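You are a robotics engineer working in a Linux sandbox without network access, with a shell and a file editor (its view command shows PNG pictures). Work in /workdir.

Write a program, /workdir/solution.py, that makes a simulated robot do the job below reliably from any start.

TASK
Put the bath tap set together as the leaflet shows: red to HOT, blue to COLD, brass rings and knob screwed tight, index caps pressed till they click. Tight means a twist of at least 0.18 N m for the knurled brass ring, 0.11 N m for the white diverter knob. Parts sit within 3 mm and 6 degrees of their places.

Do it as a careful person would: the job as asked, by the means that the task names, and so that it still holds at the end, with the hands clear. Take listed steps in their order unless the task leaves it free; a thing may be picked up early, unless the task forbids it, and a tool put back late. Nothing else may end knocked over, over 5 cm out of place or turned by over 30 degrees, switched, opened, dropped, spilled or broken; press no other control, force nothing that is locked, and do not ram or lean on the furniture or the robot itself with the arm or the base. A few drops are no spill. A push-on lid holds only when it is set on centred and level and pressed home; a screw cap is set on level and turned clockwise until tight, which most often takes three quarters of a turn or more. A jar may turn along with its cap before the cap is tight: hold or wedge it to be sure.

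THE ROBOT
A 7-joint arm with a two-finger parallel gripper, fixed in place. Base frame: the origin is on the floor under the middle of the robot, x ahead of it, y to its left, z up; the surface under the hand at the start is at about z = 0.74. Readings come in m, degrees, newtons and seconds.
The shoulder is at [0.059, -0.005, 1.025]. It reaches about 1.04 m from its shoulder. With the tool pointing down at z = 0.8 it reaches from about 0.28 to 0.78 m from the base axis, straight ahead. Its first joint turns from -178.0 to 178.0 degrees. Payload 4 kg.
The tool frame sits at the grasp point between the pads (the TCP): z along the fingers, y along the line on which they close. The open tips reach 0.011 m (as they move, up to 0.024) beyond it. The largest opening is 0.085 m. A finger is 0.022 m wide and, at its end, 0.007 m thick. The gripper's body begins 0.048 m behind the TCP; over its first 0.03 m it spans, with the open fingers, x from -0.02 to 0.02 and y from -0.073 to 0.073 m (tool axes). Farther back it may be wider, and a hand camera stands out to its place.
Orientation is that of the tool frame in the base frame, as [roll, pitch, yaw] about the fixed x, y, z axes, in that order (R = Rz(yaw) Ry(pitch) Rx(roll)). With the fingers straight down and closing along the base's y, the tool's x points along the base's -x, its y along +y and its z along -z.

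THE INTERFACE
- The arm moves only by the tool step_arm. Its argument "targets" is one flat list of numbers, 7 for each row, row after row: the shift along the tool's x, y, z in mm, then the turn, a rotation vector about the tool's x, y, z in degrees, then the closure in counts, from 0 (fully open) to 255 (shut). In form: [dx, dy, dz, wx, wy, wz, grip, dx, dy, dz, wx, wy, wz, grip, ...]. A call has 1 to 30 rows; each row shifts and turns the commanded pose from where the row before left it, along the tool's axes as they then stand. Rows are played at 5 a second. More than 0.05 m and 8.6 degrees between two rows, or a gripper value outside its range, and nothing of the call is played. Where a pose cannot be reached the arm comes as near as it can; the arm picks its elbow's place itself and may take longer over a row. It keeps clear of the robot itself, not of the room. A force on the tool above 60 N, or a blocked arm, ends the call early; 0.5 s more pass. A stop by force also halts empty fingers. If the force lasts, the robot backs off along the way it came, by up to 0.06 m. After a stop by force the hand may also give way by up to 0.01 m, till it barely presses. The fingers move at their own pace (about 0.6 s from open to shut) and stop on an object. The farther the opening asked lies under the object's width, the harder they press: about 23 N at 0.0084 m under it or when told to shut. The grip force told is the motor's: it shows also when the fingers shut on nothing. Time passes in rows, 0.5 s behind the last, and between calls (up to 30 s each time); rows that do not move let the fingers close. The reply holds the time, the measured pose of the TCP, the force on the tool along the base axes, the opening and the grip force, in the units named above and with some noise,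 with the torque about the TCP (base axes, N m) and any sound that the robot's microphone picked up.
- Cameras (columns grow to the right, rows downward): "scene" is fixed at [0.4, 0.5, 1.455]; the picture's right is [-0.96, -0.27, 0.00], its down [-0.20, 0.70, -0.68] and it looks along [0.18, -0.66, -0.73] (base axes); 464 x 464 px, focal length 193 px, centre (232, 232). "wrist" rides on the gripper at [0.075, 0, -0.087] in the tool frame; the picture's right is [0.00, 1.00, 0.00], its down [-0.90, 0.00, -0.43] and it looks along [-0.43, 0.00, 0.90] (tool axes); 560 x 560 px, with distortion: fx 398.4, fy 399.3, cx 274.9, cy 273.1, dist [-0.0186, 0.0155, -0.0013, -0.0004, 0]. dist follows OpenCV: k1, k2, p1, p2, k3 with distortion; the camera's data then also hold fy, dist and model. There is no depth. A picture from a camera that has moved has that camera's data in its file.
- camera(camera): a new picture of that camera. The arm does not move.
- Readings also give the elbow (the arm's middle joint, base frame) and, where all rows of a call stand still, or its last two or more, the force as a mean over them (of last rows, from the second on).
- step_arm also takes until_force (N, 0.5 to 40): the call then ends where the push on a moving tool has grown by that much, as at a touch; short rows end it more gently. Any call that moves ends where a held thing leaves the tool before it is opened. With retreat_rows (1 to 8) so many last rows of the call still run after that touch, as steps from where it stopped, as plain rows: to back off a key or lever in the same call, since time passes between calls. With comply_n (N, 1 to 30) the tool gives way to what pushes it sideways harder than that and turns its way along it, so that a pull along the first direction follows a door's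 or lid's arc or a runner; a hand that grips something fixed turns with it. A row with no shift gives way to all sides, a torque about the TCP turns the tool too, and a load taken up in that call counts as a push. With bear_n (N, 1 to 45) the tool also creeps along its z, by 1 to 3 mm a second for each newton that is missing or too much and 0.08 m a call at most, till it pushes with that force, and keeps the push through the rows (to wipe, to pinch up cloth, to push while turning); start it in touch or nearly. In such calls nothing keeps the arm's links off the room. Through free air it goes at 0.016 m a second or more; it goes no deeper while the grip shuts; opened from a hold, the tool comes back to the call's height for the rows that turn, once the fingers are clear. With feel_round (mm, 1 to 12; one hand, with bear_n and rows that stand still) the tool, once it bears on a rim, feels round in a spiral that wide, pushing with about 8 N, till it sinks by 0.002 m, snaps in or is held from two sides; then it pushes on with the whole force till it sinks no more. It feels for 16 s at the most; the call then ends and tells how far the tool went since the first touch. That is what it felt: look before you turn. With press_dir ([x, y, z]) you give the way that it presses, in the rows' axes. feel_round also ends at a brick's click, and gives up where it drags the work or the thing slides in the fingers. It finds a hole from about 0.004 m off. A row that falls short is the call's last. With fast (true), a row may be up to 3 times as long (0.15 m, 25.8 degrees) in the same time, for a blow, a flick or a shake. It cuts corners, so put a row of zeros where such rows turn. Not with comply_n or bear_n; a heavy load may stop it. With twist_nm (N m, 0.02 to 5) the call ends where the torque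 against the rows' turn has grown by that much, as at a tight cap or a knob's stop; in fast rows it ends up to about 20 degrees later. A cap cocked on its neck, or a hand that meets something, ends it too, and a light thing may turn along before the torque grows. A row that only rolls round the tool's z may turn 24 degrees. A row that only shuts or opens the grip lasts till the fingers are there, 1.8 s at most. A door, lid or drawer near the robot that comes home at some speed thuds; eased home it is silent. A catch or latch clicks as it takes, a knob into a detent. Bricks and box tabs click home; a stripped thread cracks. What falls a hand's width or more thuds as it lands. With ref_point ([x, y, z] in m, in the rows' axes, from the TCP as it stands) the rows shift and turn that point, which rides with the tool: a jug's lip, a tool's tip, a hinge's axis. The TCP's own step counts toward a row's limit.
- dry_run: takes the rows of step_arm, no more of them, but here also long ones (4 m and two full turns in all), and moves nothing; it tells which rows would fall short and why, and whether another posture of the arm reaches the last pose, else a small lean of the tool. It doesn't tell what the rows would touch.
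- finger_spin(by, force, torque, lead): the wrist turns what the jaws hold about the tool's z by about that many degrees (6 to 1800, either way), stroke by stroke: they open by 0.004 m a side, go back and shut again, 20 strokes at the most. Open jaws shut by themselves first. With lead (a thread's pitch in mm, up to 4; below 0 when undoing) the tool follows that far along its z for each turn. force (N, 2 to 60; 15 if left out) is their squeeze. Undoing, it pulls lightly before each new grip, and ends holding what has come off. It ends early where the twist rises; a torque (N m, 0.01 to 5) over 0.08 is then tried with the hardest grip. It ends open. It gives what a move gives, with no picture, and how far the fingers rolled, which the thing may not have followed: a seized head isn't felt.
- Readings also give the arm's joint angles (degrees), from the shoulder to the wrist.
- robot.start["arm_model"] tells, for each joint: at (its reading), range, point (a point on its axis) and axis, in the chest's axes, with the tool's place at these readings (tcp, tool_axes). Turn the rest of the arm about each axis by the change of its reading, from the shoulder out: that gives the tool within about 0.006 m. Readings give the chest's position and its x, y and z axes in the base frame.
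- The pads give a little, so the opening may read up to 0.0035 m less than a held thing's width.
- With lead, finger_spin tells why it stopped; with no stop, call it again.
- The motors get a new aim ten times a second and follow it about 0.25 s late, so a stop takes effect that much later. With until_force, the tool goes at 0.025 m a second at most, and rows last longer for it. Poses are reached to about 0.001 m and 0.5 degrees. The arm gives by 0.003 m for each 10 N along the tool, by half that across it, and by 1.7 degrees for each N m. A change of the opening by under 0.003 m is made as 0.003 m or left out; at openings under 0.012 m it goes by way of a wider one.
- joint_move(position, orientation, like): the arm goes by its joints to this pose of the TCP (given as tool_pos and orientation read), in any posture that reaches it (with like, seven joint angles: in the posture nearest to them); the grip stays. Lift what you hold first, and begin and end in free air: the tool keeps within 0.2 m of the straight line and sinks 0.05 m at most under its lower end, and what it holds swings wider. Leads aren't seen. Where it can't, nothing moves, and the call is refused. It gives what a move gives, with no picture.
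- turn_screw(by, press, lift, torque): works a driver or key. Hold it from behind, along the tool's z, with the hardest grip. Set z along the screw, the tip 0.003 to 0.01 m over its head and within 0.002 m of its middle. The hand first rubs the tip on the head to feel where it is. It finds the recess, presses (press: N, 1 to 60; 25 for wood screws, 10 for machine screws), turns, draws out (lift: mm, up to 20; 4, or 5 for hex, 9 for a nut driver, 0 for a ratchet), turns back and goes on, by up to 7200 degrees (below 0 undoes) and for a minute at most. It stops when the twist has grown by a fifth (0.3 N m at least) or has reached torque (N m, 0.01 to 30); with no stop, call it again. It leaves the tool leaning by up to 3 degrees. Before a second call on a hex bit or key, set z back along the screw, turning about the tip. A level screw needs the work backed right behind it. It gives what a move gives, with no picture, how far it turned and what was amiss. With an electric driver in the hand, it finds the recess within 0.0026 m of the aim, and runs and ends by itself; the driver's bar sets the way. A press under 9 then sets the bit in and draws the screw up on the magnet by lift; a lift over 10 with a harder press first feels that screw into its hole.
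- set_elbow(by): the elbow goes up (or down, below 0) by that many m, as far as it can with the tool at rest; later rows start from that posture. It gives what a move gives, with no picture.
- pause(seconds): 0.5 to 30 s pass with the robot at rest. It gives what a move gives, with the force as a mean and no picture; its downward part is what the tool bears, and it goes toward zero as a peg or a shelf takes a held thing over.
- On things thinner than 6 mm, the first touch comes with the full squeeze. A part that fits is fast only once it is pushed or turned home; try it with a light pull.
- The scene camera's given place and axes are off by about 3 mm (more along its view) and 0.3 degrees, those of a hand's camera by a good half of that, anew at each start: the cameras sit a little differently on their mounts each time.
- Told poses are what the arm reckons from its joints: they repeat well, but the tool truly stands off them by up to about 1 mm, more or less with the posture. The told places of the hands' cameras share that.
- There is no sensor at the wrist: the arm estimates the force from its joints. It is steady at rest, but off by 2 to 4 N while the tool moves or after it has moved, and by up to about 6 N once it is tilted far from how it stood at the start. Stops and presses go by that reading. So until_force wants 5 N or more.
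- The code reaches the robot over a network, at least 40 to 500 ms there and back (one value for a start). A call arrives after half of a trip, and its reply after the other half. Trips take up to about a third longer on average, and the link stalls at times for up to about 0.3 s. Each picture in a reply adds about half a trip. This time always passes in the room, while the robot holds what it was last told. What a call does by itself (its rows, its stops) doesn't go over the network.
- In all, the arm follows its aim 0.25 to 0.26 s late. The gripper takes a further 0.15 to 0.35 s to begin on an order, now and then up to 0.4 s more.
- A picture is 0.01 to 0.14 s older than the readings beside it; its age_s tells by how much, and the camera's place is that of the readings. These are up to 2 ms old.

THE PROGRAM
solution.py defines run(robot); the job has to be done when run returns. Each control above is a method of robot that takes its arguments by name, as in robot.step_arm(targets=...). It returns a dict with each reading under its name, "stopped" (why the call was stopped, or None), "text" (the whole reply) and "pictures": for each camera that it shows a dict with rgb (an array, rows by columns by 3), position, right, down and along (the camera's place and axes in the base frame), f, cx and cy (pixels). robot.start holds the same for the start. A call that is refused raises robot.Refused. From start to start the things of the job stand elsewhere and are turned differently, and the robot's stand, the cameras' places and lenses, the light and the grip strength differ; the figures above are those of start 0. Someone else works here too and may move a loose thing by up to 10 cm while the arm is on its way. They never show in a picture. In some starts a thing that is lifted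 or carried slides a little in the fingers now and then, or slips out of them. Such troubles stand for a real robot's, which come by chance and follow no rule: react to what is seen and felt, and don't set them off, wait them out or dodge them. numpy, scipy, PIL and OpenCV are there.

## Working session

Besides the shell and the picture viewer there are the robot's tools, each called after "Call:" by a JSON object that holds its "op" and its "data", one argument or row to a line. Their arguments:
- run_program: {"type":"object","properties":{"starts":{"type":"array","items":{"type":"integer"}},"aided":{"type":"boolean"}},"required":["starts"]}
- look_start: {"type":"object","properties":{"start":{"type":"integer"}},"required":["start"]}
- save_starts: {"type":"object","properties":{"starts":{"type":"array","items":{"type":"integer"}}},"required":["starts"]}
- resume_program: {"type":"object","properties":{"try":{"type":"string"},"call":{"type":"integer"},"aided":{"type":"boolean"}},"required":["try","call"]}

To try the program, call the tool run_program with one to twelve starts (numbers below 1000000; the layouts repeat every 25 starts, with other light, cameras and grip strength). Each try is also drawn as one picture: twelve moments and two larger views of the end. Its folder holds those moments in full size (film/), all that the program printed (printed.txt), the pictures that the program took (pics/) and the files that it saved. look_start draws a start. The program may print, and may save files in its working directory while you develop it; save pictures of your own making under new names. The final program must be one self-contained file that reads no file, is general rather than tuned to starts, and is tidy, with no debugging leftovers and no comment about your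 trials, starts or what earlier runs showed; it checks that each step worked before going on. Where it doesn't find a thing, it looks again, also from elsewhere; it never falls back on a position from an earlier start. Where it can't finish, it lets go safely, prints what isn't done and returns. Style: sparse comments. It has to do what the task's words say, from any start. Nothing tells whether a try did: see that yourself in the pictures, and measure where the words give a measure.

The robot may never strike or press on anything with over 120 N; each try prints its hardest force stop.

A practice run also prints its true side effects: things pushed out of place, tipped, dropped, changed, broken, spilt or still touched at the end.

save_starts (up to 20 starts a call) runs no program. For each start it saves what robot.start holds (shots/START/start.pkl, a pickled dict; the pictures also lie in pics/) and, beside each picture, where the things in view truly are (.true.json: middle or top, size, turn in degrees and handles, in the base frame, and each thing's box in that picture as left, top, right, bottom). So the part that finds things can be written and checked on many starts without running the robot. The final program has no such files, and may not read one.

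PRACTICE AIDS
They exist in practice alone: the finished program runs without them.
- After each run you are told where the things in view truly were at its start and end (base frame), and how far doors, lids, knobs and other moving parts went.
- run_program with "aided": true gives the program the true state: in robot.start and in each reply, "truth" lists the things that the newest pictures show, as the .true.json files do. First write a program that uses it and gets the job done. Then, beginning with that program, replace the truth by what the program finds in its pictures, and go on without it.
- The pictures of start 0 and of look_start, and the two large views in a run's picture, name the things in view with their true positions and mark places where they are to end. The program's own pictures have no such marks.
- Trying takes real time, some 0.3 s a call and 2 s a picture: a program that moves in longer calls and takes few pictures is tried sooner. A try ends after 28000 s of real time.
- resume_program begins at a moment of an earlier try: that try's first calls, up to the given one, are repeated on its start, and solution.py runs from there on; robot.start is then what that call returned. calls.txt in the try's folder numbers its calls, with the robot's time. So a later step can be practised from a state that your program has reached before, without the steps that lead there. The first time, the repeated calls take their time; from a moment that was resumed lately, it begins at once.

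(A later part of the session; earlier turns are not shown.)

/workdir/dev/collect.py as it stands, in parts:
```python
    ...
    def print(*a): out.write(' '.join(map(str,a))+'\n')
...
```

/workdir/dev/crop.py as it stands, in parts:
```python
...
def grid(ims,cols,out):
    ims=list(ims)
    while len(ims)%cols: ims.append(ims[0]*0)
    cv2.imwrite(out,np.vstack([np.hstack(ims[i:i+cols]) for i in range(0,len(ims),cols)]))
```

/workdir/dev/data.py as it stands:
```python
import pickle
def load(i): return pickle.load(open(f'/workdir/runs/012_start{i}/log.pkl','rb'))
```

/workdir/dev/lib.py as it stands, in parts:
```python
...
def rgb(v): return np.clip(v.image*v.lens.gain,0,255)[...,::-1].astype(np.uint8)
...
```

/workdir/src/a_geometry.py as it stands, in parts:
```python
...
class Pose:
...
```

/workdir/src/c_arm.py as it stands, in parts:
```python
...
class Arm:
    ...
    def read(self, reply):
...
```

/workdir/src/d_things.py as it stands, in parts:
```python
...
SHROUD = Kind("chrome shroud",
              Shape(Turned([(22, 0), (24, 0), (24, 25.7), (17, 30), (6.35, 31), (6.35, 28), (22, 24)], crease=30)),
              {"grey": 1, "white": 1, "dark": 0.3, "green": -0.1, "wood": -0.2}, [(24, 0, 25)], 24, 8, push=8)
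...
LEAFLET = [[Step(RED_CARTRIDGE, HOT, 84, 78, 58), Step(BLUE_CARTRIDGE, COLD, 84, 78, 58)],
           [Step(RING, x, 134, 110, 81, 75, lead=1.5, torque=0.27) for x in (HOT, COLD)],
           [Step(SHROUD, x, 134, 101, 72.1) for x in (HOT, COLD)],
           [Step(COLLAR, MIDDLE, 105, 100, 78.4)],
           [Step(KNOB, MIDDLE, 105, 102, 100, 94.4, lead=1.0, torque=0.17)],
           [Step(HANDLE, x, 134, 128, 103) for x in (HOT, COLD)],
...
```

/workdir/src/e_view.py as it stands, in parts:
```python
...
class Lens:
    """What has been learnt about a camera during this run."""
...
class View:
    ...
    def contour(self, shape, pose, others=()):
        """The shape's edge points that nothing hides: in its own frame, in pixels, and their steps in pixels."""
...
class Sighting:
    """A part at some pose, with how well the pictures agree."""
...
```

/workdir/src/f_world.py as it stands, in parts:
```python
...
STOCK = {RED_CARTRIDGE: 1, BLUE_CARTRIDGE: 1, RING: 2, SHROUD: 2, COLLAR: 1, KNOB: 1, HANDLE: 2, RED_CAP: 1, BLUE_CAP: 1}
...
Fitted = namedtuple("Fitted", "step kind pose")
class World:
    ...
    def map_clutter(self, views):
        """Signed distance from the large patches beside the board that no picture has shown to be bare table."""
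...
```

```bash
cd /workdir && cut -c1-200 runs/016_start0/out.txt | sed -n 24,200p
```

```text
 136.4  lower True foot [ 0.1  1.1 58.5] rest 58.0 F [-8.3  0.3 16.9]
 145.6  check [75.0  0.0 58.1] t0.9 y0.2 
 145.6 >fit_part brass ring (HOT)
 152.0  locate brass ring [785.8 247.5 760.6] tilt 0 c0.93 e0.77 
 152.0  plan c1.0 pitch 20 tip 7.2 lean 20 tilt 0
 163.7  grasp True w 40.0 miss [ 0.6  0.7 -0.6]
 168.1  in_hand [-4.1  0.1 28.2] t160.1 y-0.0 change [ 0.0  0.1  0.1  0.0  0.1 -0.0]
 168.1  guide [667.7  77.9 750.0] t0.2 y-103.0 tip [ 0.2 -0.2] body [650.6   4.7 750.0] t0.0 y-103.0
 192.8  lower True foot [-0.4  1.4 79.7] rest 81.0 F [-2.1 -2.6  8.4]
 201.1  check [-74.9   0.6  81.1] t2.6 y-0.0 
 260.0    !  fingers rolled: 720.0 z 858.9 F [-1.0 -1.3 -0.8]
 318.3    !  fingers rolled: 720.0 z 856.1 F [-2.2 -1.2 -0.7]
 339.3    ! the twist at the wrist rose to the torque asked for fingers rolled: 2.0 z 856.5 F [-0.2 -1.1 -1.0]
 341.0  screw True 
 345.5  check [-75.3   0.7  75.4] t3.5 y0.6 
 345.5 >fit_part brass ring (COLD)
 353.7  locate brass ring [ 645.1 -260.0  760.6] tilt 0 c0.83 e0.64 
 353.7  plan c0.1 pitch 0 tip 7.0 lean 0 tilt 0
 365.7  grasp True w 40.0 miss [ 0.2 -0.3  0.1]
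 369.8  in_hand [-0.7  0.5 29.7] t179.3 y-0.0 change [-0.5  0.5  0.1 -0.0 -0.7  0.0]
 369.8  guide [633.9 -68.8 750.0] t0.7 y-102.9 tip [-0.2  0.9] body [651.2   4.3 750.0] t0.0 y-102.9
 379.9  lower True foot [ 0.1 -0.0 81.3] rest 81.0 F [-1.9 -1.0  4.0]
 388.2  check [75.1  0.5 81.6] t2.5 y-0.4 
 447.9    !  fingers rolled: 720.0 z 860.4 F [-0.2 -2.5 -1.0]
 504.6    !  fingers rolled: 720.0 z 858.0 F [-0.3  0.1 -0.1]
 526.3    ! the twist at the wrist rose to the torque asked for fingers rolled: 2.0 z 856.8 F [-0.2 -0.4 -1.5]
 528.0  screw True 
 532.6  check [74.9  0.7 75.7] t3.2 y0.1 
 532.6 >fit_part chrome shroud (HOT)
 538.8  locate chrome shroud [540.7 239.3 762.9] tilt 19 c0.49 e0.67 
 538.8  plan c0.4 pitch 0 tip 10.5 lean 19 tilt 0
 558.6  grasp True w 49.2 miss [-0.3  0.2  0.8]
 566.9  locate chrome shroud [538.9 241.3 762.2] tilt 17 c0.50 e0.64 
 566.9  plan c0.3 pitch 0 tip 10.5 lean 17 tilt 0
 585.5  grasp True w 48.8 miss [ 0.2 -0.7  0.0]
 589.8  in_hand [ 1.2  0.4 30.8] t179.2 y-0.0 change [ 0.7  0.4 -1.1  0.0 -0.8 -0.0]
 589.8  guide [667.6  77.7 750.0] t0.1 y-102.9 tip [ 0.1 -0.0] body [650.8   4.4 750.0] t0.0 y-102.9
 602.3  lower True foot [-0.1  1.6 72.3] rest 72.1 F [-0.8 -2.3  7.8]
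 611.6  check [-75.0   0.3  72.1] t1.4 y-0.0 
 611.6 >fit_part chrome shroud (COLD)
 619.0  locate chrome shroud [ 546.0 -276.6  765.5] tilt 0 c0.71 e0.71 
 619.0  plan c0.0 pitch 0 tip 10.5 lean 0 tilt 0
 632.7  grasp True w 48.0 miss [ 0.3 -0.2  0.1]
 637.1  in_hand [-0.1  0.4 31.1] t179.5 y-0.0 change [ 0.3  0.4 -0.9 -0.0 -0.5 -0.0]
 637.1  guide [634.3 -68.4 750.0] t0.3 y-102.8 tip [0.2 0.3] body [651.1   4.5 750.0] t0.0 y-102.8
 647.3  lower True foot [ 0.4  0.6 72.8] rest 72.1 F [-2.9  0.2  7.2]
 656.6  check [74.9  0.1 72.3] t0.3 y1.9 
 656.6 >fit_part black collar
 662.8  locate black collar [474.2   9.6 748.0] tilt 0 c0.75 e0.88 
 662.8  plan c0.3 pitch 0 tip 3.0 lean 0 tilt 0
 674.1  grasp True w 21.6 miss [-0.5  0.7 -0.5]
 678.4  in_hand [-0.0  0.6 27.2] t179.3 y-0.0 change [-0.5  0.6  0.4 -0.0  0.7  0.0]
 678.4  guide [651.1   4.3 750.0] t0.0 y-102.9 tip [0.0 0.0] body [651.1   4.3 750.0] t0.0 y-102.9
 686.5    ! stopped in row 7: the force on the tool changed by as much as was asked; the commanded pos  z 870.5 F [-0.6 -1.5  0.4]
 691.3    ! stopped in row 4: it sank and bears again, or is held from two sides; the commanded pose i  z 854.5 F [-0.5 -0.6  2.2]
 693.4  lower True foot [ 1.0 -0.7 77.3] rest 78.4 F [-2.1 -1.1  7.6]
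 702.7  check [ 0.6  0.3 78.4] t0.8 y0.0 
 702.7 >fit_part white knob
 709.9  locate white knob [ 500.6 -135.8  762.5] tilt 0 c0.63 e0.88 
 709.9  plan c0.1 pitch 0 tip 7.8 lean 0 tilt 0
 723.2  grasp True w 28.1 miss [-0.4  0.6 -0.3]
 727.2  in_hand [-3.3  0.4 26.4] t152.0 y0.0 change [ -3.9   0.4  -4.9   0.0 -27.9   0.0]
 727.2  guide [651.1   4.4 750.0] t0.0 y-102.9 tip [0.0 0.0] body [651.1   4.4 750.0] t0.0 y-102.9
 735.6    ! stopped in row 4: the force on the tool changed by as much as was asked; the commanded pos  z 882.3 F [ 1.3  1.2 -1.3]
 743.2    ! stopped in row 4: it sank and bears again, or is held from two sides; the commanded pose i  z 874.3 F [ 1.1 -0.6  0.7]
 743.2  lower True foot [ 0.5 -1.3 99.8] rest 100.0 F [ 1.1 -0.6  0.7]
 751.3  check [ -0.4   0.7 100.4] t2.9 y-0.0 
 809.0    !  fingers rolled: 720.0 z 879.1 F [-0.6 -0.2 -1.0]
 867.4    !  fingers rolled: 720.0 z 876.1 F [-0.3 -1.9 -1.1]
 925.1    !  fingers rolled: 720.0 z 874.4 F [-0.9 -0.7 -1.3]
 946.0    ! the twist at the wrist rose to the torque asked for fingers rolled: 2.0 z 874.4 F [-0.3 -1.6 -0.2]
 947.5  screw True 
 952.1  check [-0.4  0.6 94.4] t3.0 y-0.1 
 952.1 >fit_part cross handle (HOT)
 958.5  locate cross handle [651.5 188.8 762.0] tilt 0 c0.69 e0.71 
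 958.5  plan c0.1 pitch 0 tip 12.0 lean 0 tilt 0
 973.2  grasp False w 66.5 miss [ 0.3  0.0 45.9]
 978.3  locate cross handle [651.4 188.5 762.0] tilt 0 c0.66 e0.69 
 978.3  plan c0.1 pitch 0 tip 12.0 lean 0 tilt 0
 993.1  grasp False w 66.5 miss [ 0.1  0.0 45.5]
 998.1  locate cross handle [651.8 188.7 762.0] tilt 0 c0.72 e0.68 
 998.1  plan c0.1 pitch 0 tip 12.0 lean 0 tilt 0
1015.2  grasp False w 66.5 miss [ 0.2  1.0 45.3]
1020.0  locate cross handle [651.9 188.2 762.0] tilt 0 c0.70 e0.70 
1020.0  plan c0.1 pitch 0 tip 12.0 lean 0 tilt 0
1034.2  grasp False w 66.5 miss [ 0.5 -0.1 44.6]
1039.1  locate cross handle [652.1 188.2 762.0] tilt 0 c0.68 e0.71 
1039.1  plan c0.1 pitch 0 tip 12.0 lean 0 tilt 0
1054.8  grasp False w 66.5 miss [ 0.1  0.6 45.5]
1059.6  locate cross handle [652.1 188.4 762.0] tilt 0 c0.70 e0.70 
1059.6  plan c0.1 pitch 0 tip 12.0 lean 0 tilt 0
1076.6  grasp False w 66.5 miss [ 0.6 -0.1 45.1]
1081.6  locate cross handle [652.3 188.2 762.0] tilt 0 c0.68 e0.71 
1081.6  plan c0.1 pitch 0 tip 12.0 lean 0 tilt 0
1099.3  grasp False w 66.5 miss [-0.2 -0.1 45.2]
1104.4  locate cross handle [652.3 188.2 762.0] tilt 0 c0.68 e0.71 
1104.4  plan c0.1 pitch 0 tip 12.0 lean 0 tilt 0
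1121.5  grasp False w 66.5 miss [-0.5 -0.1 45.0]
1126.3  locate cross handle [652.3 188.3 762.0] tilt 0 c0.70 e0.69 
1126.3  plan c0.1 pitch 0 tip 12.0 lean 0 tilt 0
1143.2  grasp False w 66.5 miss [ 0.5  0.5 44.9]
1148.0  locate cross handle [651.1 187.9 762.0] tilt 0 c0.71 e0.70 
1148.0  plan c0.1 pitch 0 tip 12.0 lean 0 tilt 0
1163.6  grasp False w 66.5 miss [ 0.1 -0.3 45.4]
1166.3 end cpu 96
```

```bash
cd /workdir && awk '$0 ~ /./' runs/016_start0/calls.txt | sed -n 268,300p | cut -c1-260; ls runs/016_start0 runs/016_start0/pics | head -20
```

```text
268 817.3 s step_arm
269 867.4 s finger_spin
270 873.1 s step_arm
271 874.4 s step_arm
272 925.1 s finger_spin
273 930.8 s step_arm
274 932.1 s step_arm
275 933.4 s step_arm
276 946.0 s finger_spin
277 947.5 s step_arm
278 949.3 s step_arm
279 949.7 s camera
280 952.1 s step_arm
281 952.5 s camera
282 955.5 s step_arm
283 955.8 s camera
284 958.5 s step_arm
285 958.9 s camera
286 964.9 s step_arm
287 967.4 s step_arm
288 968.7 s step_arm
289 970.2 s step_arm
290 971.7 s step_arm
291 973.2 s step_arm
292 975.1 s step_arm
293 975.5 s camera
294 978.3 s step_arm
295 978.7 s camera
296 984.7 s step_arm
297 987.2 s step_arm
298 988.5 s step_arm
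299 990.0 s step_arm
300 991.5 s step_arm
runs/016_start0:
calls.txt
film
film.png
out.txt
pics
printed.txt
shots.pkl
solution.py

runs/016_start0/pics:
000_scene.json
000_scene.png
000_wrist.json
000_wrist.png
001_scene.json
001_scene.png
005_wrist.json
005_wrist.png
008_wrist.json
```

```bash
cd /workdir && for s in 6 10; do echo == $s; grep -v -e "plan c" -e "fingers rolled: 720" -e "guide" runs/016_start$s/out.txt | cut -c1-150 | head -95; done
```

```text
== 6
   7.7 unwind None [-80.8  16.9  -0.1  76.4   0.0  86.7   7.5]
  19.7 find_body True [ 236.1 -536.6  750.0] t0.0 y-99.0
  38.7 find_body True [ 240.5 -535.6  750.0] t0.0 y-99.1
  38.7 calibrate True 
  38.7 survey None mount [-3.4 -1.5  2.7  0.2  0.2 -0.1] body [ 239.0 -538.8  750.0] t0.0 y-98.9 loose 12
  38.7 >fit_part blue cartridge (COLD)
  53.2  locate blue cartridge [  15.4 -668.5  788.0] tilt 0 c0.66 e0.74 
  65.0  grasp True w 8.1 miss [ 0.8 -0.4 -0.1]
  68.7  in_hand [-1.1  0.5 70.8] t179.2 y-0.0 change [-0.8  0.5 -0.1  0.0 -0.8 -0.0]
  74.7    ! stopped in row 4: the force on the tool changed by as much as was asked; the commanded pos  z 902.7 F [-1.2  1.7 -0.6]
  96.8  lower True foot [-0.1 -0.4 57.7] rest 58.0 F [-3.6 10.1 14.6]
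 104.4  check [75.3  0.3 58.0] t0.6 y0.6 
 104.4 >fit_part red cartridge (HOT)
 109.4  locate red cartridge [ 223.4 -704.1  788.0] tilt 0 c0.83 e0.74 
 118.0  grasp True w 8.1 miss [-0.1 -0.1 -0.2]
 122.6  in_hand [-10.3   0.2  69.7] t169.6 y0.0 change [-0.5  0.2 -0.2 -0.0 -0.4 -0.0]
 130.5  lower True foot [ 0.4 -0.1 58.3] rest 58.0 F [-2.5  3.8 15.4]
 138.3  check [-75.2   0.1  58.0] t0.3 y-0.2 
 138.3 >fit_part brass ring (COLD)
 143.0  locate brass ring [ 438.6 -489.6  756.3] tilt 19 c0.92 e0.72 
 153.7  grasp True w 40.8 miss [-0.5 -0.3  0.1]
 157.7  in_hand [-0.7 -0.1 29.6] t177.0 y-0.0 change [-0.9 -0.1  0.0 -0.0 -2.9 -0.0]
 166.2  lower True foot [-0.4 -0.3 81.3] rest 81.0 F [0.4 0.7 4.7]
 172.6  check [75.6  0.3 81.7] t3.3 y-0.4 
 310.1    ! the twist at the wrist rose to the torque asked for fingers rolled: 11.0 z 857.3 F [0.9 0.3 0.5]
 311.6  screw True 
 315.4  check [75.6  0.3 75.5] t3.4 y0.3 
 315.4 >fit_part brass ring (HOT)
 322.5  locate brass ring [-115.3 -658.8  760.6] tilt 0 c0.76 e0.61 
 334.4  grasp True w 40.4 miss [-0.2 -0.1  0.1]
 339.3  in_hand [-0.6  0.0 30.2] t178.7 y-0.0 change [-0.3  0.0  0.6  0.0 -1.3 -0.0]
 348.1    ! stopped in row 17: the force on the tool changed by as much as was asked; the commanded po  z 863.1 F [1.0 1.5 2.0]
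 365.3  lower True foot [ 0.1 -0.2 80.6] rest 81.0 F [ 0.5 -1.5  7.3]
 372.0  check [-74.8   0.6  81.4] t2.7 y0.1 
 506.3    ! the twist at the wrist rose to the torque asked for fingers rolled: 1.0 z 857.0 F [-0.2  0.1  0.6]
 507.8  screw True 
 511.6  check [-74.7   0.8  75.4] t2.9 y-0.1 
 511.6 >fit_part chrome shroud (COLD)
 517.1  locate chrome shroud [ 477.6 -699.6  765.5] tilt 0 c0.75 e0.61 
 529.8  grasp True w 48.8 miss [-0.1 -0.0  0.9]
 534.1  in_hand [-4.2 -0.1 31.2] t160.3 y-0.0 change [ 0.3 -0.1 -0.9 -0.0  0.3  0.0]
 544.9  lower True foot [ 1.0  0.3 72.7] rest 72.1 F [-0.5  0.5  6.7]
 552.4  check [75.3  0.4 72.5] t0.5 y0.2 
 552.4 >fit_part chrome shroud (HOT)
 559.3  locate chrome shroud [ -91.4 -543.2  765.5] tilt 0 c0.75 e0.62 
 571.1  grasp True w 48.4 miss [-0.6 -0.2  0.5]
 575.8  in_hand [ 0.2 -0.1 31.5] t179.2 y0.0 change [ 0.5 -0.1 -0.9  0.0 -0.8  0.0]
 586.6  lower True foot [ 0.7  0.6 72.6] rest 72.1 F [-0.1  0.4  6.7]
 594.0  check [-75.1   0.2  72.3] t0.5 y-0.5 
 594.0 >fit_part black collar
 598.8  locate black collar [ 340.9 -473.9  748.0] tilt 0 c0.86 e0.75 
 611.3  grasp True w 22.0 miss [-1.0 -0.2  0.1]
 615.2  in_hand [ 2.6 -0.1 29.3] t169.7 y-0.0 change [-0.3 -0.1  0.6  0.0 -0.3 -0.0]
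 621.2    ! stopped in row 5: the force on the tool changed by as much as was asked; the commanded pos  z 882.7 F [ 0.5 -0.3  0.5]
 629.2    ! stopped in row 4: it sank and bears again, or is held from two sides; the commanded pose i  z 855.4 F [0.0 0.3 2.1]
 631.1  lower True foot [-0.1  0.0 77.3] rest 78.4 F [-0.6  1.5  6.7]
 638.5  check [ 0.5  0.1 78.7] t0.1 y0.1 
 638.5 >fit_part white knob
 644.9  locate white knob [  -8.8 -484.6  762.5] tilt 0 c0.60 e0.88 
 654.4  grasp True w 27.9 miss [-0.1 -0.3 -0.2]
 658.2  in_hand [-0.4 -0.0 31.3] t179.0 y-0.0 change [-0.1 -0.0 -0.1 -0.0 -1.0 -0.0]
 664.1  lower True foot [  0.1  -0.7 100.0] rest 100.0 F [0.0 0.6 2.7]
 670.7  check [  0.4   0.2 100.2] t2.5 y0.0 
 861.0    ! the twist at the wrist rose to the torque asked for fingers rolled: 2.0 z 874.0 F [0.7 0.0 0.9]
 862.3  screw True 
 866.1  check [ 0.4  0.4 94.5] t2.6 y0.0 
 866.1 >fit_part cross handle (COLD)
 871.3  locate cross handle [ 354.5 -604.3  762.0] tilt 0 c0.67 e0.65 
 886.6  grasp False w 66.4 miss [ 0.5  0.1 45.1]
 890.8  locate cross handle [ 355.1 -603.5  762.0] tilt 0 c0.70 e0.60 
 904.0  grasp False w 66.4 miss [-0.1  0.1 45.5]
 908.2  locate cross handle [ 355.2 -603.5  762.0] tilt 0 c0.69 e0.62 
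 923.5  grasp False w 66.4 miss [ 0.2 -0.6 45.2]
 927.7  locate cross handle [ 355.3 -603.5  762.0] tilt 0 c0.69 e0.64 
 940.1  grasp False w 66.4 miss [-0.5 -0.2 45.3]
 944.3  locate cross handle [ 355.3 -603.6  762.0] tilt 0 c0.66 e0.65 
 957.1  grasp False w 66.4 miss [ 0.2 -0.2 45.2]
 961.3  locate cross handle [ 355.4 -603.6  762.0] tilt 0 c0.66 e0.64 
 976.5  grasp False w 66.4 miss [-0.0  0.5 45.1]
 980.7  locate cross handle [ 355.7 -603.2  762.0] tilt 0 c0.68 e0.59 
 994.0  grasp False w 66.4 miss [-0.1  0.4 44.6]
 998.2  locate cross handle [ 355.9 -603.3  762.0] tilt 0 c0.69 e0.65 
1011.0  grasp False w 66.4 miss [-0.0  0.4 45.2]
1015.2  locate cross handle [ 356.2 -603.0  762.0] tilt 0 c0.68 e0.59 
1028.2  grasp False w 66.4 miss [ 0.0 -0.0 44.5]
1032.4  locate cross handle [ 356.2 -603.0  762.0] tilt 0 c0.66 e0.64 
1046.4  grasp False w 66.4 miss [-1.1  0.0 44.9]
1048.8 end cpu 84
== 10
   6.5 unwind None [-70.9  15.4  -1.3  78.4   0.3  86.1   7.0]
  21.8 find_body True [ 296.6 -565.7  750.0] t0.0 y-146.7
  41.5 find_body True [ 296.5 -564.3  750.0] t0.0 y-146.7
  41.5 calibrate True 
  41.5 survey None mount [-1.9 -0.5  0.1  0.0  0.3 -0.1] body [ 296.3 -565.1  750.0] t0.0 y-146.4 loose 12
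  41.5 >fit_part red cartridge (HOT)
  59.0  locate red cartridge [ 405.8 -597.3  788.0] tilt 0 c0.82 e0.71 
  72.4  grasp True w 7.9 miss [-0.2  0.2  0.9]
  76.6  in_hand [-0.5  0.0 71.7] t179.5 y-0.0 change [-0.7  0.0 -0.2 -0.0 -0.5 -0.0]
  85.1  lower True foot [ 0.1  0.2 57.7] rest 58.0 F [-3.8  4.7 16.0]
  94.8  check [-75.0  -0.0  58.1] t0.1 y-0.0 
  94.8 >fit_part blue cartridge (COLD)
 104.1  locate blue cartridge [ 171.2 -688.0  788.0] tilt 0 c0.70 e0.81 
 117.0  grasp True w 7.9 miss [-0.1  0.8 -0.3]
 121.0  in_hand [ 0.0  0.1 70.4] t179.6 y-0.0 change [-0.7  0.1 -0.3 -0.0 -0.4 -0.0]
 129.2    ! stopped in row 4: the force on the tool changed by as much as was asked; the commanded pos  z 902.9 F [-0.1 -0.7  0.6]
 141.3    ! stopped in row 4: it sank and bears again, or is held from two sides; the commanded pose i  z 878.5 F [ 0.9 -0.3  1.2]
 143.5  lower True foot [ 1.1  2.2 58.0] rest 58.0 F [-0.5  5.0 16.1]
 153.7  check [75.0 -0.1 57.8] t0.4 y-0.1 
 153.7 >fit_part brass ring (HOT)
 160.7  locate brass ring [ 562.3 -423.4  760.6] tilt 0 c0.95 e0.70 
 176.3  grasp True w 40.3 miss [0.0 0.2 0.5]
 180.7  in_hand [ 0.9 -0.3 30.3] t176.9 y-0.0 change [ 0.8 -0.3  0.3 -0.0  3.1 -0.0]
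 191.8    ! stopped in row 17: the force on the tool changed by as much as was asked; the commanded po  z 863.9 F [-0.1  1.6  1.5]
 209.4  lower True foot [-0.1 -0.3 80.7] rest 81.0 F [-2.9  4.8  7.7]
 217.9  check [-75.0   0.1  81.8] t1.6 y0.5 
 358.0    ! the twist at the wrist rose to the torque asked for fingers rolled: 1.0 z 857.1 F [ 0.1 -0.1  0.1]
 360.0  screw True 
 364.9  check [-75.0   0.1  75.3] t1.7 y0.4 
 364.9 >fit_part brass ring (COLD)
 373.6  locate brass ring [  90.7 -724.2  760.6] tilt 0 c0.95 e0.66 
 386.0  grasp True w 40.9 miss [-0.2 -0.3 -0.1]
 390.4  in_hand [-1.8  0.1 29.6] t169.7 y-0.0 change [ 0.3  0.1  0.4 -0.0 -0.3 -0.0]
 415.5  lower True foot [ 0.3  0.4 79.9] rest 81.0 F [-1.3  1.5  6.3]
 424.2  check [74.9  0.3 81.4] t2.0 y-0.1 
 562.8    ! the twist at the wrist rose to the torque asked for fingers rolled: 1.0 z 856.7 F [ 1.0  0.7 -0.3]
 564.5  screw True 
 569.3  check [74.9  0.1 75.5] t1.7 y0.0 
 569.3 >fit_part chrome shroud (HOT)
 595.8  locate chrome shroud [ 336.3 -715.4  766.0] tilt 123 c0.99 e0.53 
 595.8  None
 617.5  grasp False w 59.9 miss [-40.1   4.2  22.4]
 639.8  locate chrome shroud [  48.9 -680.3  765.5] tilt 0 c0.74 e0.70 
 653.4  grasp True w 48.8 miss [-0.9 -0.6  0.1]
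 658.5  in_hand [ 0.3  0.2 30.9] t179.4 y0.0 change [ 0.9  0.2 -1.1  0.0 -0.5 -0.0]
 671.6  lower True foot [ 0.7  0.2 73.2] rest 72.1 F [0.0 0.2 7.2]
 681.5  check [-74.4  -1.3  71.8] t0.7 y-0.3 
 681.5 >fit_part chrome shroud (COLD)
 681.5  >search chrome shroud
 685.6   find_body True [ 296.8 -566.3  750.0] t0.0 y-146.4
 688.6   find_body True [ 297.2 -566.8  750.0] t0.0 y-146.4
 692.2   find_body True [ 296.5 -566.1  750.0] t0.0 y-146.4
 696.2   find_body True [ 297.7 -567.1  750.0] t0.0 y-146.4
 703.9  locate chrome shroud [ 413.3 -284.5  760.9] tilt 14 c0.59 e0.66 
 727.3  grasp True w 48.1 miss [-0.1 -0.5  0.0]
 732.4  in_hand [ 1.6 -0.3 30.5] t171.1 y0.0 change [-0.4 -0.3 -1.2 -0.0 -1.1  0.0]
 760.1  lower True foot [ 0.2  0.0 72.4] rest 72.1 F [-1.5  1.2  7.0]
 771.1  check [74.5 -0.1 72.2] t0.5 y0.2 
 771.1 >fit_part black collar
 777.7  locate black collar [ 375.7 -375.7  758.0] tilt 0 c0.50 e0.83 
 790.0  grasp True w 21.6 miss [-0.1 -0.6  0.1]
 794.3  in_hand [-0.9 -0.3 28.0] t178.7 y0.0 change [-0.4 -0.3  0.6 -0.0  1.3  0.0]
 800.4    ! stopped in row 8: the force on the tool changed by as much as was asked; the commanded pos  z 870.9 F [-1.1 -0.3  0.3]
 805.4    ! stopped in row 4: it sank and bears again, or is held from two sides; the commanded pose i  z 855.5 F [-0.5  0.8  1.5]
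 807.5  lower True foot [ 0.5 -0.4 77.6] rest 78.4 F [-1.3  2.3  8.4]
 817.4  check [ 0.6  0.3 78.0] t0.7 y0.1 
 817.4 >fit_part white knob
 825.2  locate white knob [ 115.8 -773.0  762.5] tilt 0 c0.85 e0.83 
 840.4  grasp True w 27.2 miss [-0.8 -0.2 -0.1]
 845.1  in_hand [-5.1  0.2 30.7] t159.6 y-0.0 change [-0.1  0.2  0.1  0.0 -0.4 -0.0]
 853.1    ! stopped in row 4: the force on the tool changed by as much as was asked; the commanded pos  z 884.6 F [-0.4  0.9 -0.4]
 863.5    ! stopped in row 4: it sank and bears again, or is held from two sides; the commanded pose i  z 880.2 F [-0.3  0.0 -0.4]
 863.5  lower True foot [ 0.3 -0.0 99.6] rest 100.0 F [-0.3  0.0 -0.4]
 871.5  check [ -0.1   0.1 100.4] t1.8 y0.1 
1049.8    ! the twist at the wrist rose to the torque asked for fingers rolled: 682.0 z 873.2 F [ 0.1 -0.9  0.2]
1051.4  screw True 
1059.1  check [-0.1  0.1 94.1] t1.9 y-0.0 
1059.1 >fit_part cross handle (HOT)
1066.3  locate cross handle [ 457.8 -432.9  762.0] tilt 0 c0.76 e0.68 
1084.0  grasp False w 66.1 miss [-1.0 -0.2 45.0]
1089.1  locate cross handle [ 457.6 -433.3  762.0] tilt 0 c0.79 e0.71 
1105.8  grasp False w 66.1 miss [ 0.7 -0.3 45.5]
1110.8  locate cross handle [ 458.1 -432.9  762.0] tilt 0 c0.77 e0.71 
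1125.3  grasp False w 66.1 miss [-0.4  0.3 44.9]
1130.4  locate cross handle [ 458.1 -432.6  762.0] tilt 0 c0.73 e0.68 
1147.1  grasp False w 66.1 miss [-0.7  0.4 45.3]
1152.2  locate cross handle [ 458.1 -432.6  762.0] tilt 0 c0.78 e0.70 
1168.8  grasp False w 66.1 miss [-0.2  0.6 45.1]
1173.9  locate cross handle [ 458.4 -432.1  762.0] tilt 0 c0.75 e0.70 
1190.7  grasp False w 66.1 miss [ 0.8  0.0 44.6]
1195.7  locate cross handle [ 459.4 -431.9  762.0] tilt 0 c0.78 e0.70 
1212.2  grasp False w 66.1 miss [-0.2 -0.4 45.7]
1217.3  locate cross handle [ 459.5 -431.6  762.0] tilt 0 c0.75 e0.69 
1231.3  grasp False w 66.1 miss [-0.4  0.0 45.4]
1236.4  locate cross handle [ 459.5 -431.6  762.0] tilt 0 c0.74 e0.71 
```

```bash
cd /workdir && cat dev/lib.py dev/ed.py; ls runs/016_start10/pics | wc -l; awk '$2>565 && $2<645 && $4=="camera"' runs/016_start10/calls.txt
```

```text
import sys, time, glob, os, json; sys.path.insert(0,'/workdir/dev')
from data import *; from crop import *
for f in sorted(glob.glob('/workdir/src/*.py')): exec(compile(open(f).read(),f,'exec'))
np.set_printoptions(precision=3,suppress=True,linewidth=200)
def mkviews(d,lens): return [View(l['pic'],lens,Pose(l['R'],l['p']),l['w']) for l in d['log'] if l['tag']!='hand']
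def draw(v,sh,pose,size=300,h=None,others=(),text=None):
    P,uv,_=v.contour(sh,pose,others); a=v.project(pose(sh.corners)); c=(a.max(0)+a.min(0))/2; h=h or max(20,(a.max(0)-a.min(0)).max()*0.65)
    im=crop((255*np.clip(v.image[...,::-1]*v.lens.gain[::-1]/255,0,1)**0.75).astype(np.uint8),c[0],c[1],h,size,1)
    for q in (uv-c+h)*size/2/h: cv2.circle(im,(int(q[0]*16),int(q[1]*16)),16,(255,0,255),-1,cv2.LINE_AA,4)
    if text: cv2.putText(im,text,(2,11),0,0.4,(0,255,255),1)
    return im
def bundle(groups,make,par,free,reaches,own=0.0003):
    """groups: dicts(views,pose,free6,cal(bool)); fits the dims in common"""
    par=dict(par)
    def alle(sh,eye): return [np.concatenate(x) for x in zip(*[p.edges(eye) for p in sh.pieces if p.drawn])]
    for reach in reaches:
        sh=make(par); shs=[make({**par,k:par[k]+0.01}) for k in free]; K=len(free)
        HH=np.eye(K)/0.5**2; gg=np.zeros(K); back=[]; rms=[]
        for G in groups:
            vs=G['views']; pose=G['pose']; nv=len(vs); rows=[];rs=[];ws=[]
            for iv,v in enumerate(vs):
                v.own=getattr(v,'own',np.zeros(3)); v.pose=(v.told@v.lens.mount).shifted(v.own)
                eye=pose.local(v.pose.p); P,T,m=alle(sh,eye); m[m]=~sh.blocks(P[m],eye); m&=v.shows(pose(P))
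                if not m.any(): continue
                X=pose(P[m]); uv=v.project(X); n,r,w=v.match(uv,(v.project(pose(P[m]+0.01*T[m]))-uv)*100,reach)
                Gr=np.stack([((v.project(X+e*1e-5)-uv)*n).sum(1)/1e-5 for e in np.eye(3)],1)
                Jp=np.c_[Gr,np.cross(X-pose.p,Gr)]; Jw=-np.c_[Gr,np.cross(X-v.pose.p,Gr)]; Jc=np.c_[Jw[:,:3]@v.pose.R,Jw[:,3:]@v.pose.R]
                Jd=[]
                for s2 in shs:
                    P2=alle(s2,eye)[0]; Jd.append((((P2[m]-P[m])@pose.R.T)*Gr).sum(1)/0.01 if len(P2)==len(P) else np.zeros(m.sum()))
                Jo=np.zeros((len(r),3*nv)); Jo[:,3*iv:3*iv+3]=Jw[:,:3]
                rows.append(np.c_[np.array(Jd).reshape(K,len(r)).T,Jp,Jc,Jo]); rs.append(r); ws.append(w)
            J=np.vstack(rows); r=np.concatenate(rs); w=np.concatenate(ws); rms.append(np.sqrt((w*r*r).sum()/w.sum()))
            cal=vs[0].lens.mount.offset(Pose())
            sig=np.r_[np.where(G['free'],1,1e-7),np.array([.003]*3+[.004]*3) if G.get('cal') else [1e-7]*6,[own]*3*nv]
            cur=np.r_[np.zeros(6),cal*bool(G.get('cal')),np.concatenate([v.own for v in vs])]
            H=J.T@(J*w[:,None]); g=J.T@(w*r); H[K:,K:]+=np.diag(1/sig**2); g[K:]-=cur/sig**2
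            A=np.linalg.solve(H[K:,K:],np.c_[H[K:,:K],g[K:]]); HH+=H[:K,:K]-H[:K,K:]@A[:,:K]; gg+=g[:K]-H[:K,K:]@A[:,K]; back.append(A)
        dd=np.linalg.solve(HH,gg) if K else np.zeros(0)
        for k,x in zip(free,dd): par[k]+=x
        for G,A in zip(groups,back):
            d=A[:,K]-A[:,:K]@dd; G['pose']=G['pose'].nudged(d[:6])
            if G.get('cal'): L=G['views'][0].lens; L.mount=L.mount.nudged(d[6:12])
            for iv,v in enumerate(G['views']): v.own=v.own+d[12+3*iv:15+3*iv]; v.pose=(v.told@v.lens.mount).shifted(v.own)
    print({k:round(float(par[k]),2) for k in par},'rms',np.round(rms,2)[:14])
    return par

K={'red tap cartridge':RED_CARTRIDGE,'blue tap cartridge':BLUE_CARTRIDGE,'chrome shroud':SHROUD,'cross handle':HANDLE,'black diverter collar':COLLAR,'knurled brass ring':RING,'red index cap':RED_CAP,'blue index cap':BLUE_CAP,'white diverter knob':KNOB}
def setup(i):
    d=load(i); L=Lens(); vs=mkviews(d,L)
    W=World(find_board(View(d['start']['pictures']['scene'],Lens()))); W.settle_board(vs[:5]); ok=W.find_body(vs[:5]); W.calibrate(vs[1:4]+vs[5:10])
    for v in vs: v.update()
    W.settle_board(vs[:5]); W.map_clutter(vs[:5]); return d,vs,W
def versus(s,d):
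    t=min([t for t in d['truth'] if t['name'] in K],key=lambda t:np.linalg.norm(s.middle-t['centre']))
    return t,K[t['name']] is s.kind,np.linalg.norm(s.middle-t['centre'])*1000,s.tilt-t['tilt']
PAL=np.uint8([(255,80,0),(0,0,255),(0,220,255),(90,130,180),(60,110,40),(255,0,255),(255,255,255),(30,30,30),(150,150,150)])
def cmap(v): return (PAL[v.colours]*(0.5+0.5*v.free[...,None])).astype(np.uint8)
def rgb(v): return np.clip(v.image*v.lens.gain,0,255)[...,::-1].astype(np.uint8)
import pickle
def cached(i):
    d=load(i); f=f'/workdir/v/w{i}.pkl'
    if not os.path.exists(f):
        d,vs,W=setup(i); L=vs[0].lens; pickle.dump((L.mount.R,L.mount.p,L.gain,W.board.R,W.board.p,W.body.R,W.body.p),open(f,'wb'))
    a=pickle.load(open(f,'rb')); L=Lens(); L.mount=Pose(a[0],a[1]); L.gain=a[2]; L.slack=4; vs=mkviews(d,L)
    W=World(Pose(a[3],a[4])); W.body=Pose(a[5],a[6]); W.map_clutter(vs[:5]); return d,vs,W
def nearviews(vs,P,n=2): return sorted([v for v in vs[5:] if v.shows(P)],key=lambda v:np.linalg.norm(v.project(P)-[275,230]))[:n]
def sub(f,a,b):
    f='/workdir/src/'+[x for x in __import__('os').listdir('/workdir/src') if x.startswith(f+'_')][0]
    s=open(f).read(); assert s.count(a)==1,(f,s.count(a),a); open(f,'w').write(s.replace(a,b))
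def between(f,a,b,new):
    f='/workdir/src/'+[x for x in __import__('os').listdir('/workdir/src') if x.startswith(f+'_')][0]
    s=open(f).read(); assert s.count(a)==1,(f,s.count(a),a); i=s.index(a); j=s.index(b,i+len(a)) if b else len(s); open(f,'w').write(s[:i]+new+s[j:])
186
152 566.8 s camera
154 569.9 s camera
156 573.5 s camera
158 576.6 s camera
160 580.0 s camera
162 583.2 s camera
164 590.4 s camera
166 596.2 s camera
176 621.0 s camera
178 624.0 s camera
180 628.7 s camera
182 631.9 s camera
184 637.3 s camera
186 640.3 s camera
```

```bash
cd /workdir && cat > dev/replay.py <<'EOF'
exec(open('/workdir/dev/lib.py').read())
from PIL import Image
STEPS={s.name:s for ss in LEAFLET for s in ss}; KINDS={k.name:k for k in STOCK}
class Run:
    def __init__(s,name):
        s.dir='/workdir/runs/'+name; s.shots=pickle.load(open(s.dir+'/shots.pkl','rb'))
        s.files=sorted(glob.glob(s.dir+'/pics/*_wrist.png'),key=lambda f:int(os.path.basename(f).split('_')[0]))[-len(s.shots):]
    def at(s,t0,t1=None):
        if t1 is None: return min(range(len(s.shots)),key=lambda i:abs(s.shots[i]['t']-t0))
        return [i for i,x in enumerate(s.shots) if t0<=x['t']<=t1]
    def view(s,i):
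        x=s.shots[i]; L=Lens(); L.mount=Pose(*x['mount']); L.gain=x['gain']; L.slack=4 if np.any(x['mount'][1]) else 18; R,p=x['told']
        pic=dict(rgb=np.array(Image.open(s.files[i]).convert('RGB')),right=R[:,0],down=R[:,1],along=R[:,2],position=p,f=x['scale'][0],fy=x['scale'][1],cx=x['centre'][0],cy=x['centre'][1],dist=x['dist'])
        return View(pic,L,Pose(*x['tool']),x['w'])
    def world(s,i):
        x=s.shots[i]; W=World(Pose(*x['board'])); W.body=x['body'] and Pose(*x['body'])
        W.bare=np.unpackbits(x['bare'])[:241*241].reshape(241,241)>0
        if W.body: W.map_clutter([])
        W.fitted=[Fitted(STEPS[n],STEPS[n].kind,Pose(R,p)) for n,R,p in x['fitted']]
        W.loose=[Sighting(KINDS[n],Pose(R,p),[]) for n,R,p in x['loose']]
        return W
    def held(s,i):
        h=s.shots[i]['held']; return h and (KINDS[h[0]],Pose(h[1],h[2]))
def desc(x): return '%s %s tilt %.0f c%.2f e%.2f s%.0f'%(x.kind.name,np.round(x.middle*1000,1),x.tilt,x.colour,x.edge,x.score)
def overlay(v,things,im=None):
    im=rgb(v).copy() if im is None else im
    for sh,pose in things:
        for q in v.contour(sh,pose)[1]: cv2.circle(im,(int(q[0]*16),int(q[1]*16)),10,(255,0,255),-1,cv2.LINE_AA,4)
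    return im
EOF
cat dev/crop.py; cat > v/a.py <<'EOF'
exec(open('/workdir/dev/replay.py').read())
r=Run('016_start10'); print(len(r.files),len(r.shots)); ims=[]
for i in r.at(571,641):
    v=r.view(i); W=r.world(min(i+2,len(r.shots)-1)); print(i,r.shots[i]['t'],[ (s.kind.name[:8],np.round(s.middle*1000)) for s in r.world(i).loose if s.kind is SHROUD])
    ims.append(cv2.resize(overlay(v,[(s.kind.shape,s.pose) for s in W.loose]),(400,400),interpolation=cv2.INTER_AREA))
cv2.imwrite('v/a.png',grid(ims,4))
EOF
python3 v/a.py
```

```text
import sys, cv2, numpy as np
def crop(f,x,y,h,size=450,gain=1.3):
    im=cv2.imread(f) if isinstance(f,str) else f
    s=size/(2*h)
    M=np.array([[s,0,-(x-h)*s],[0,s,-(y-h)*s]])
    return np.clip(cv2.warpAffine(im,M,(size,size),flags=cv2.INTER_CUBIC)*gain,0,255).astype(np.uint8)
def grid(ims,cols,out):
    ims=list(ims)
    while len(ims)%cols: ims.append(ims[0]*0)
    cv2.imwrite(out,np.vstack([np.hstack(ims[i:i+cols]) for i in range(0,len(ims),cols)]))
90 90
34 573.0 [('chrome s', array([  49., -682.,  766.])), ('chrome s', array([ 267., -759.,  765.]))]
35 576.2 [('chrome s', array([  49., -682.,  766.])), ('chrome s', array([ 267., -759.,  765.]))]
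36 579.5 [('chrome s', array([ 337., -722.,  764.])), ('chrome s', array([  49., -682.,  766.]))]
37 582.6 [('chrome s', array([ 337., -722.,  764.])), ('chrome s', array([  49., -682.,  766.]))]
38 590.0 [('chrome s', array([ 321., -731.,  764.])), ('chrome s', array([  49., -682.,  766.]))]
39 595.8 [('chrome s', array([ 321., -731.,  764.])), ('chrome s', array([  49., -682.,  766.]))]
40 620.5 [('chrome s', array([  49., -682.,  766.])), ('chrome s', array([ 336., -715.,  766.]))]
41 623.5 [('chrome s', array([  49., -682.,  766.])), ('chrome s', array([ 336., -715.,  766.]))]
42 628.3 [('chrome s', array([ 330., -766.,  764.])), ('chrome s', array([  49., -682.,  766.]))]
43 631.3 [('chrome s', array([ 330., -766.,  764.])), ('chrome s', array([  49., -682.,  766.]))]
44 636.8 [('chrome s', array([  49., -682.,  766.]))]
45 639.8 [('chrome s', array([  49., -682.,  766.]))]Traceback (most recent call last):
  File "/workdir/v/a.py", line 6, in <module>
    cv2.imwrite('v/a.png',grid(ims,4))
                          ~~~~^^^^^^^
TypeError: grid() missing 1 required positional argument: 'out'
```

```bash
cd /workdir && sed -i "s#cv2.imwrite('v/a.png',grid(ims,4))#grid(ims,4,'v/a.png')#" v/a.py && python3 v/a.py >/dev/null && echo ok
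```

```text
ok
```

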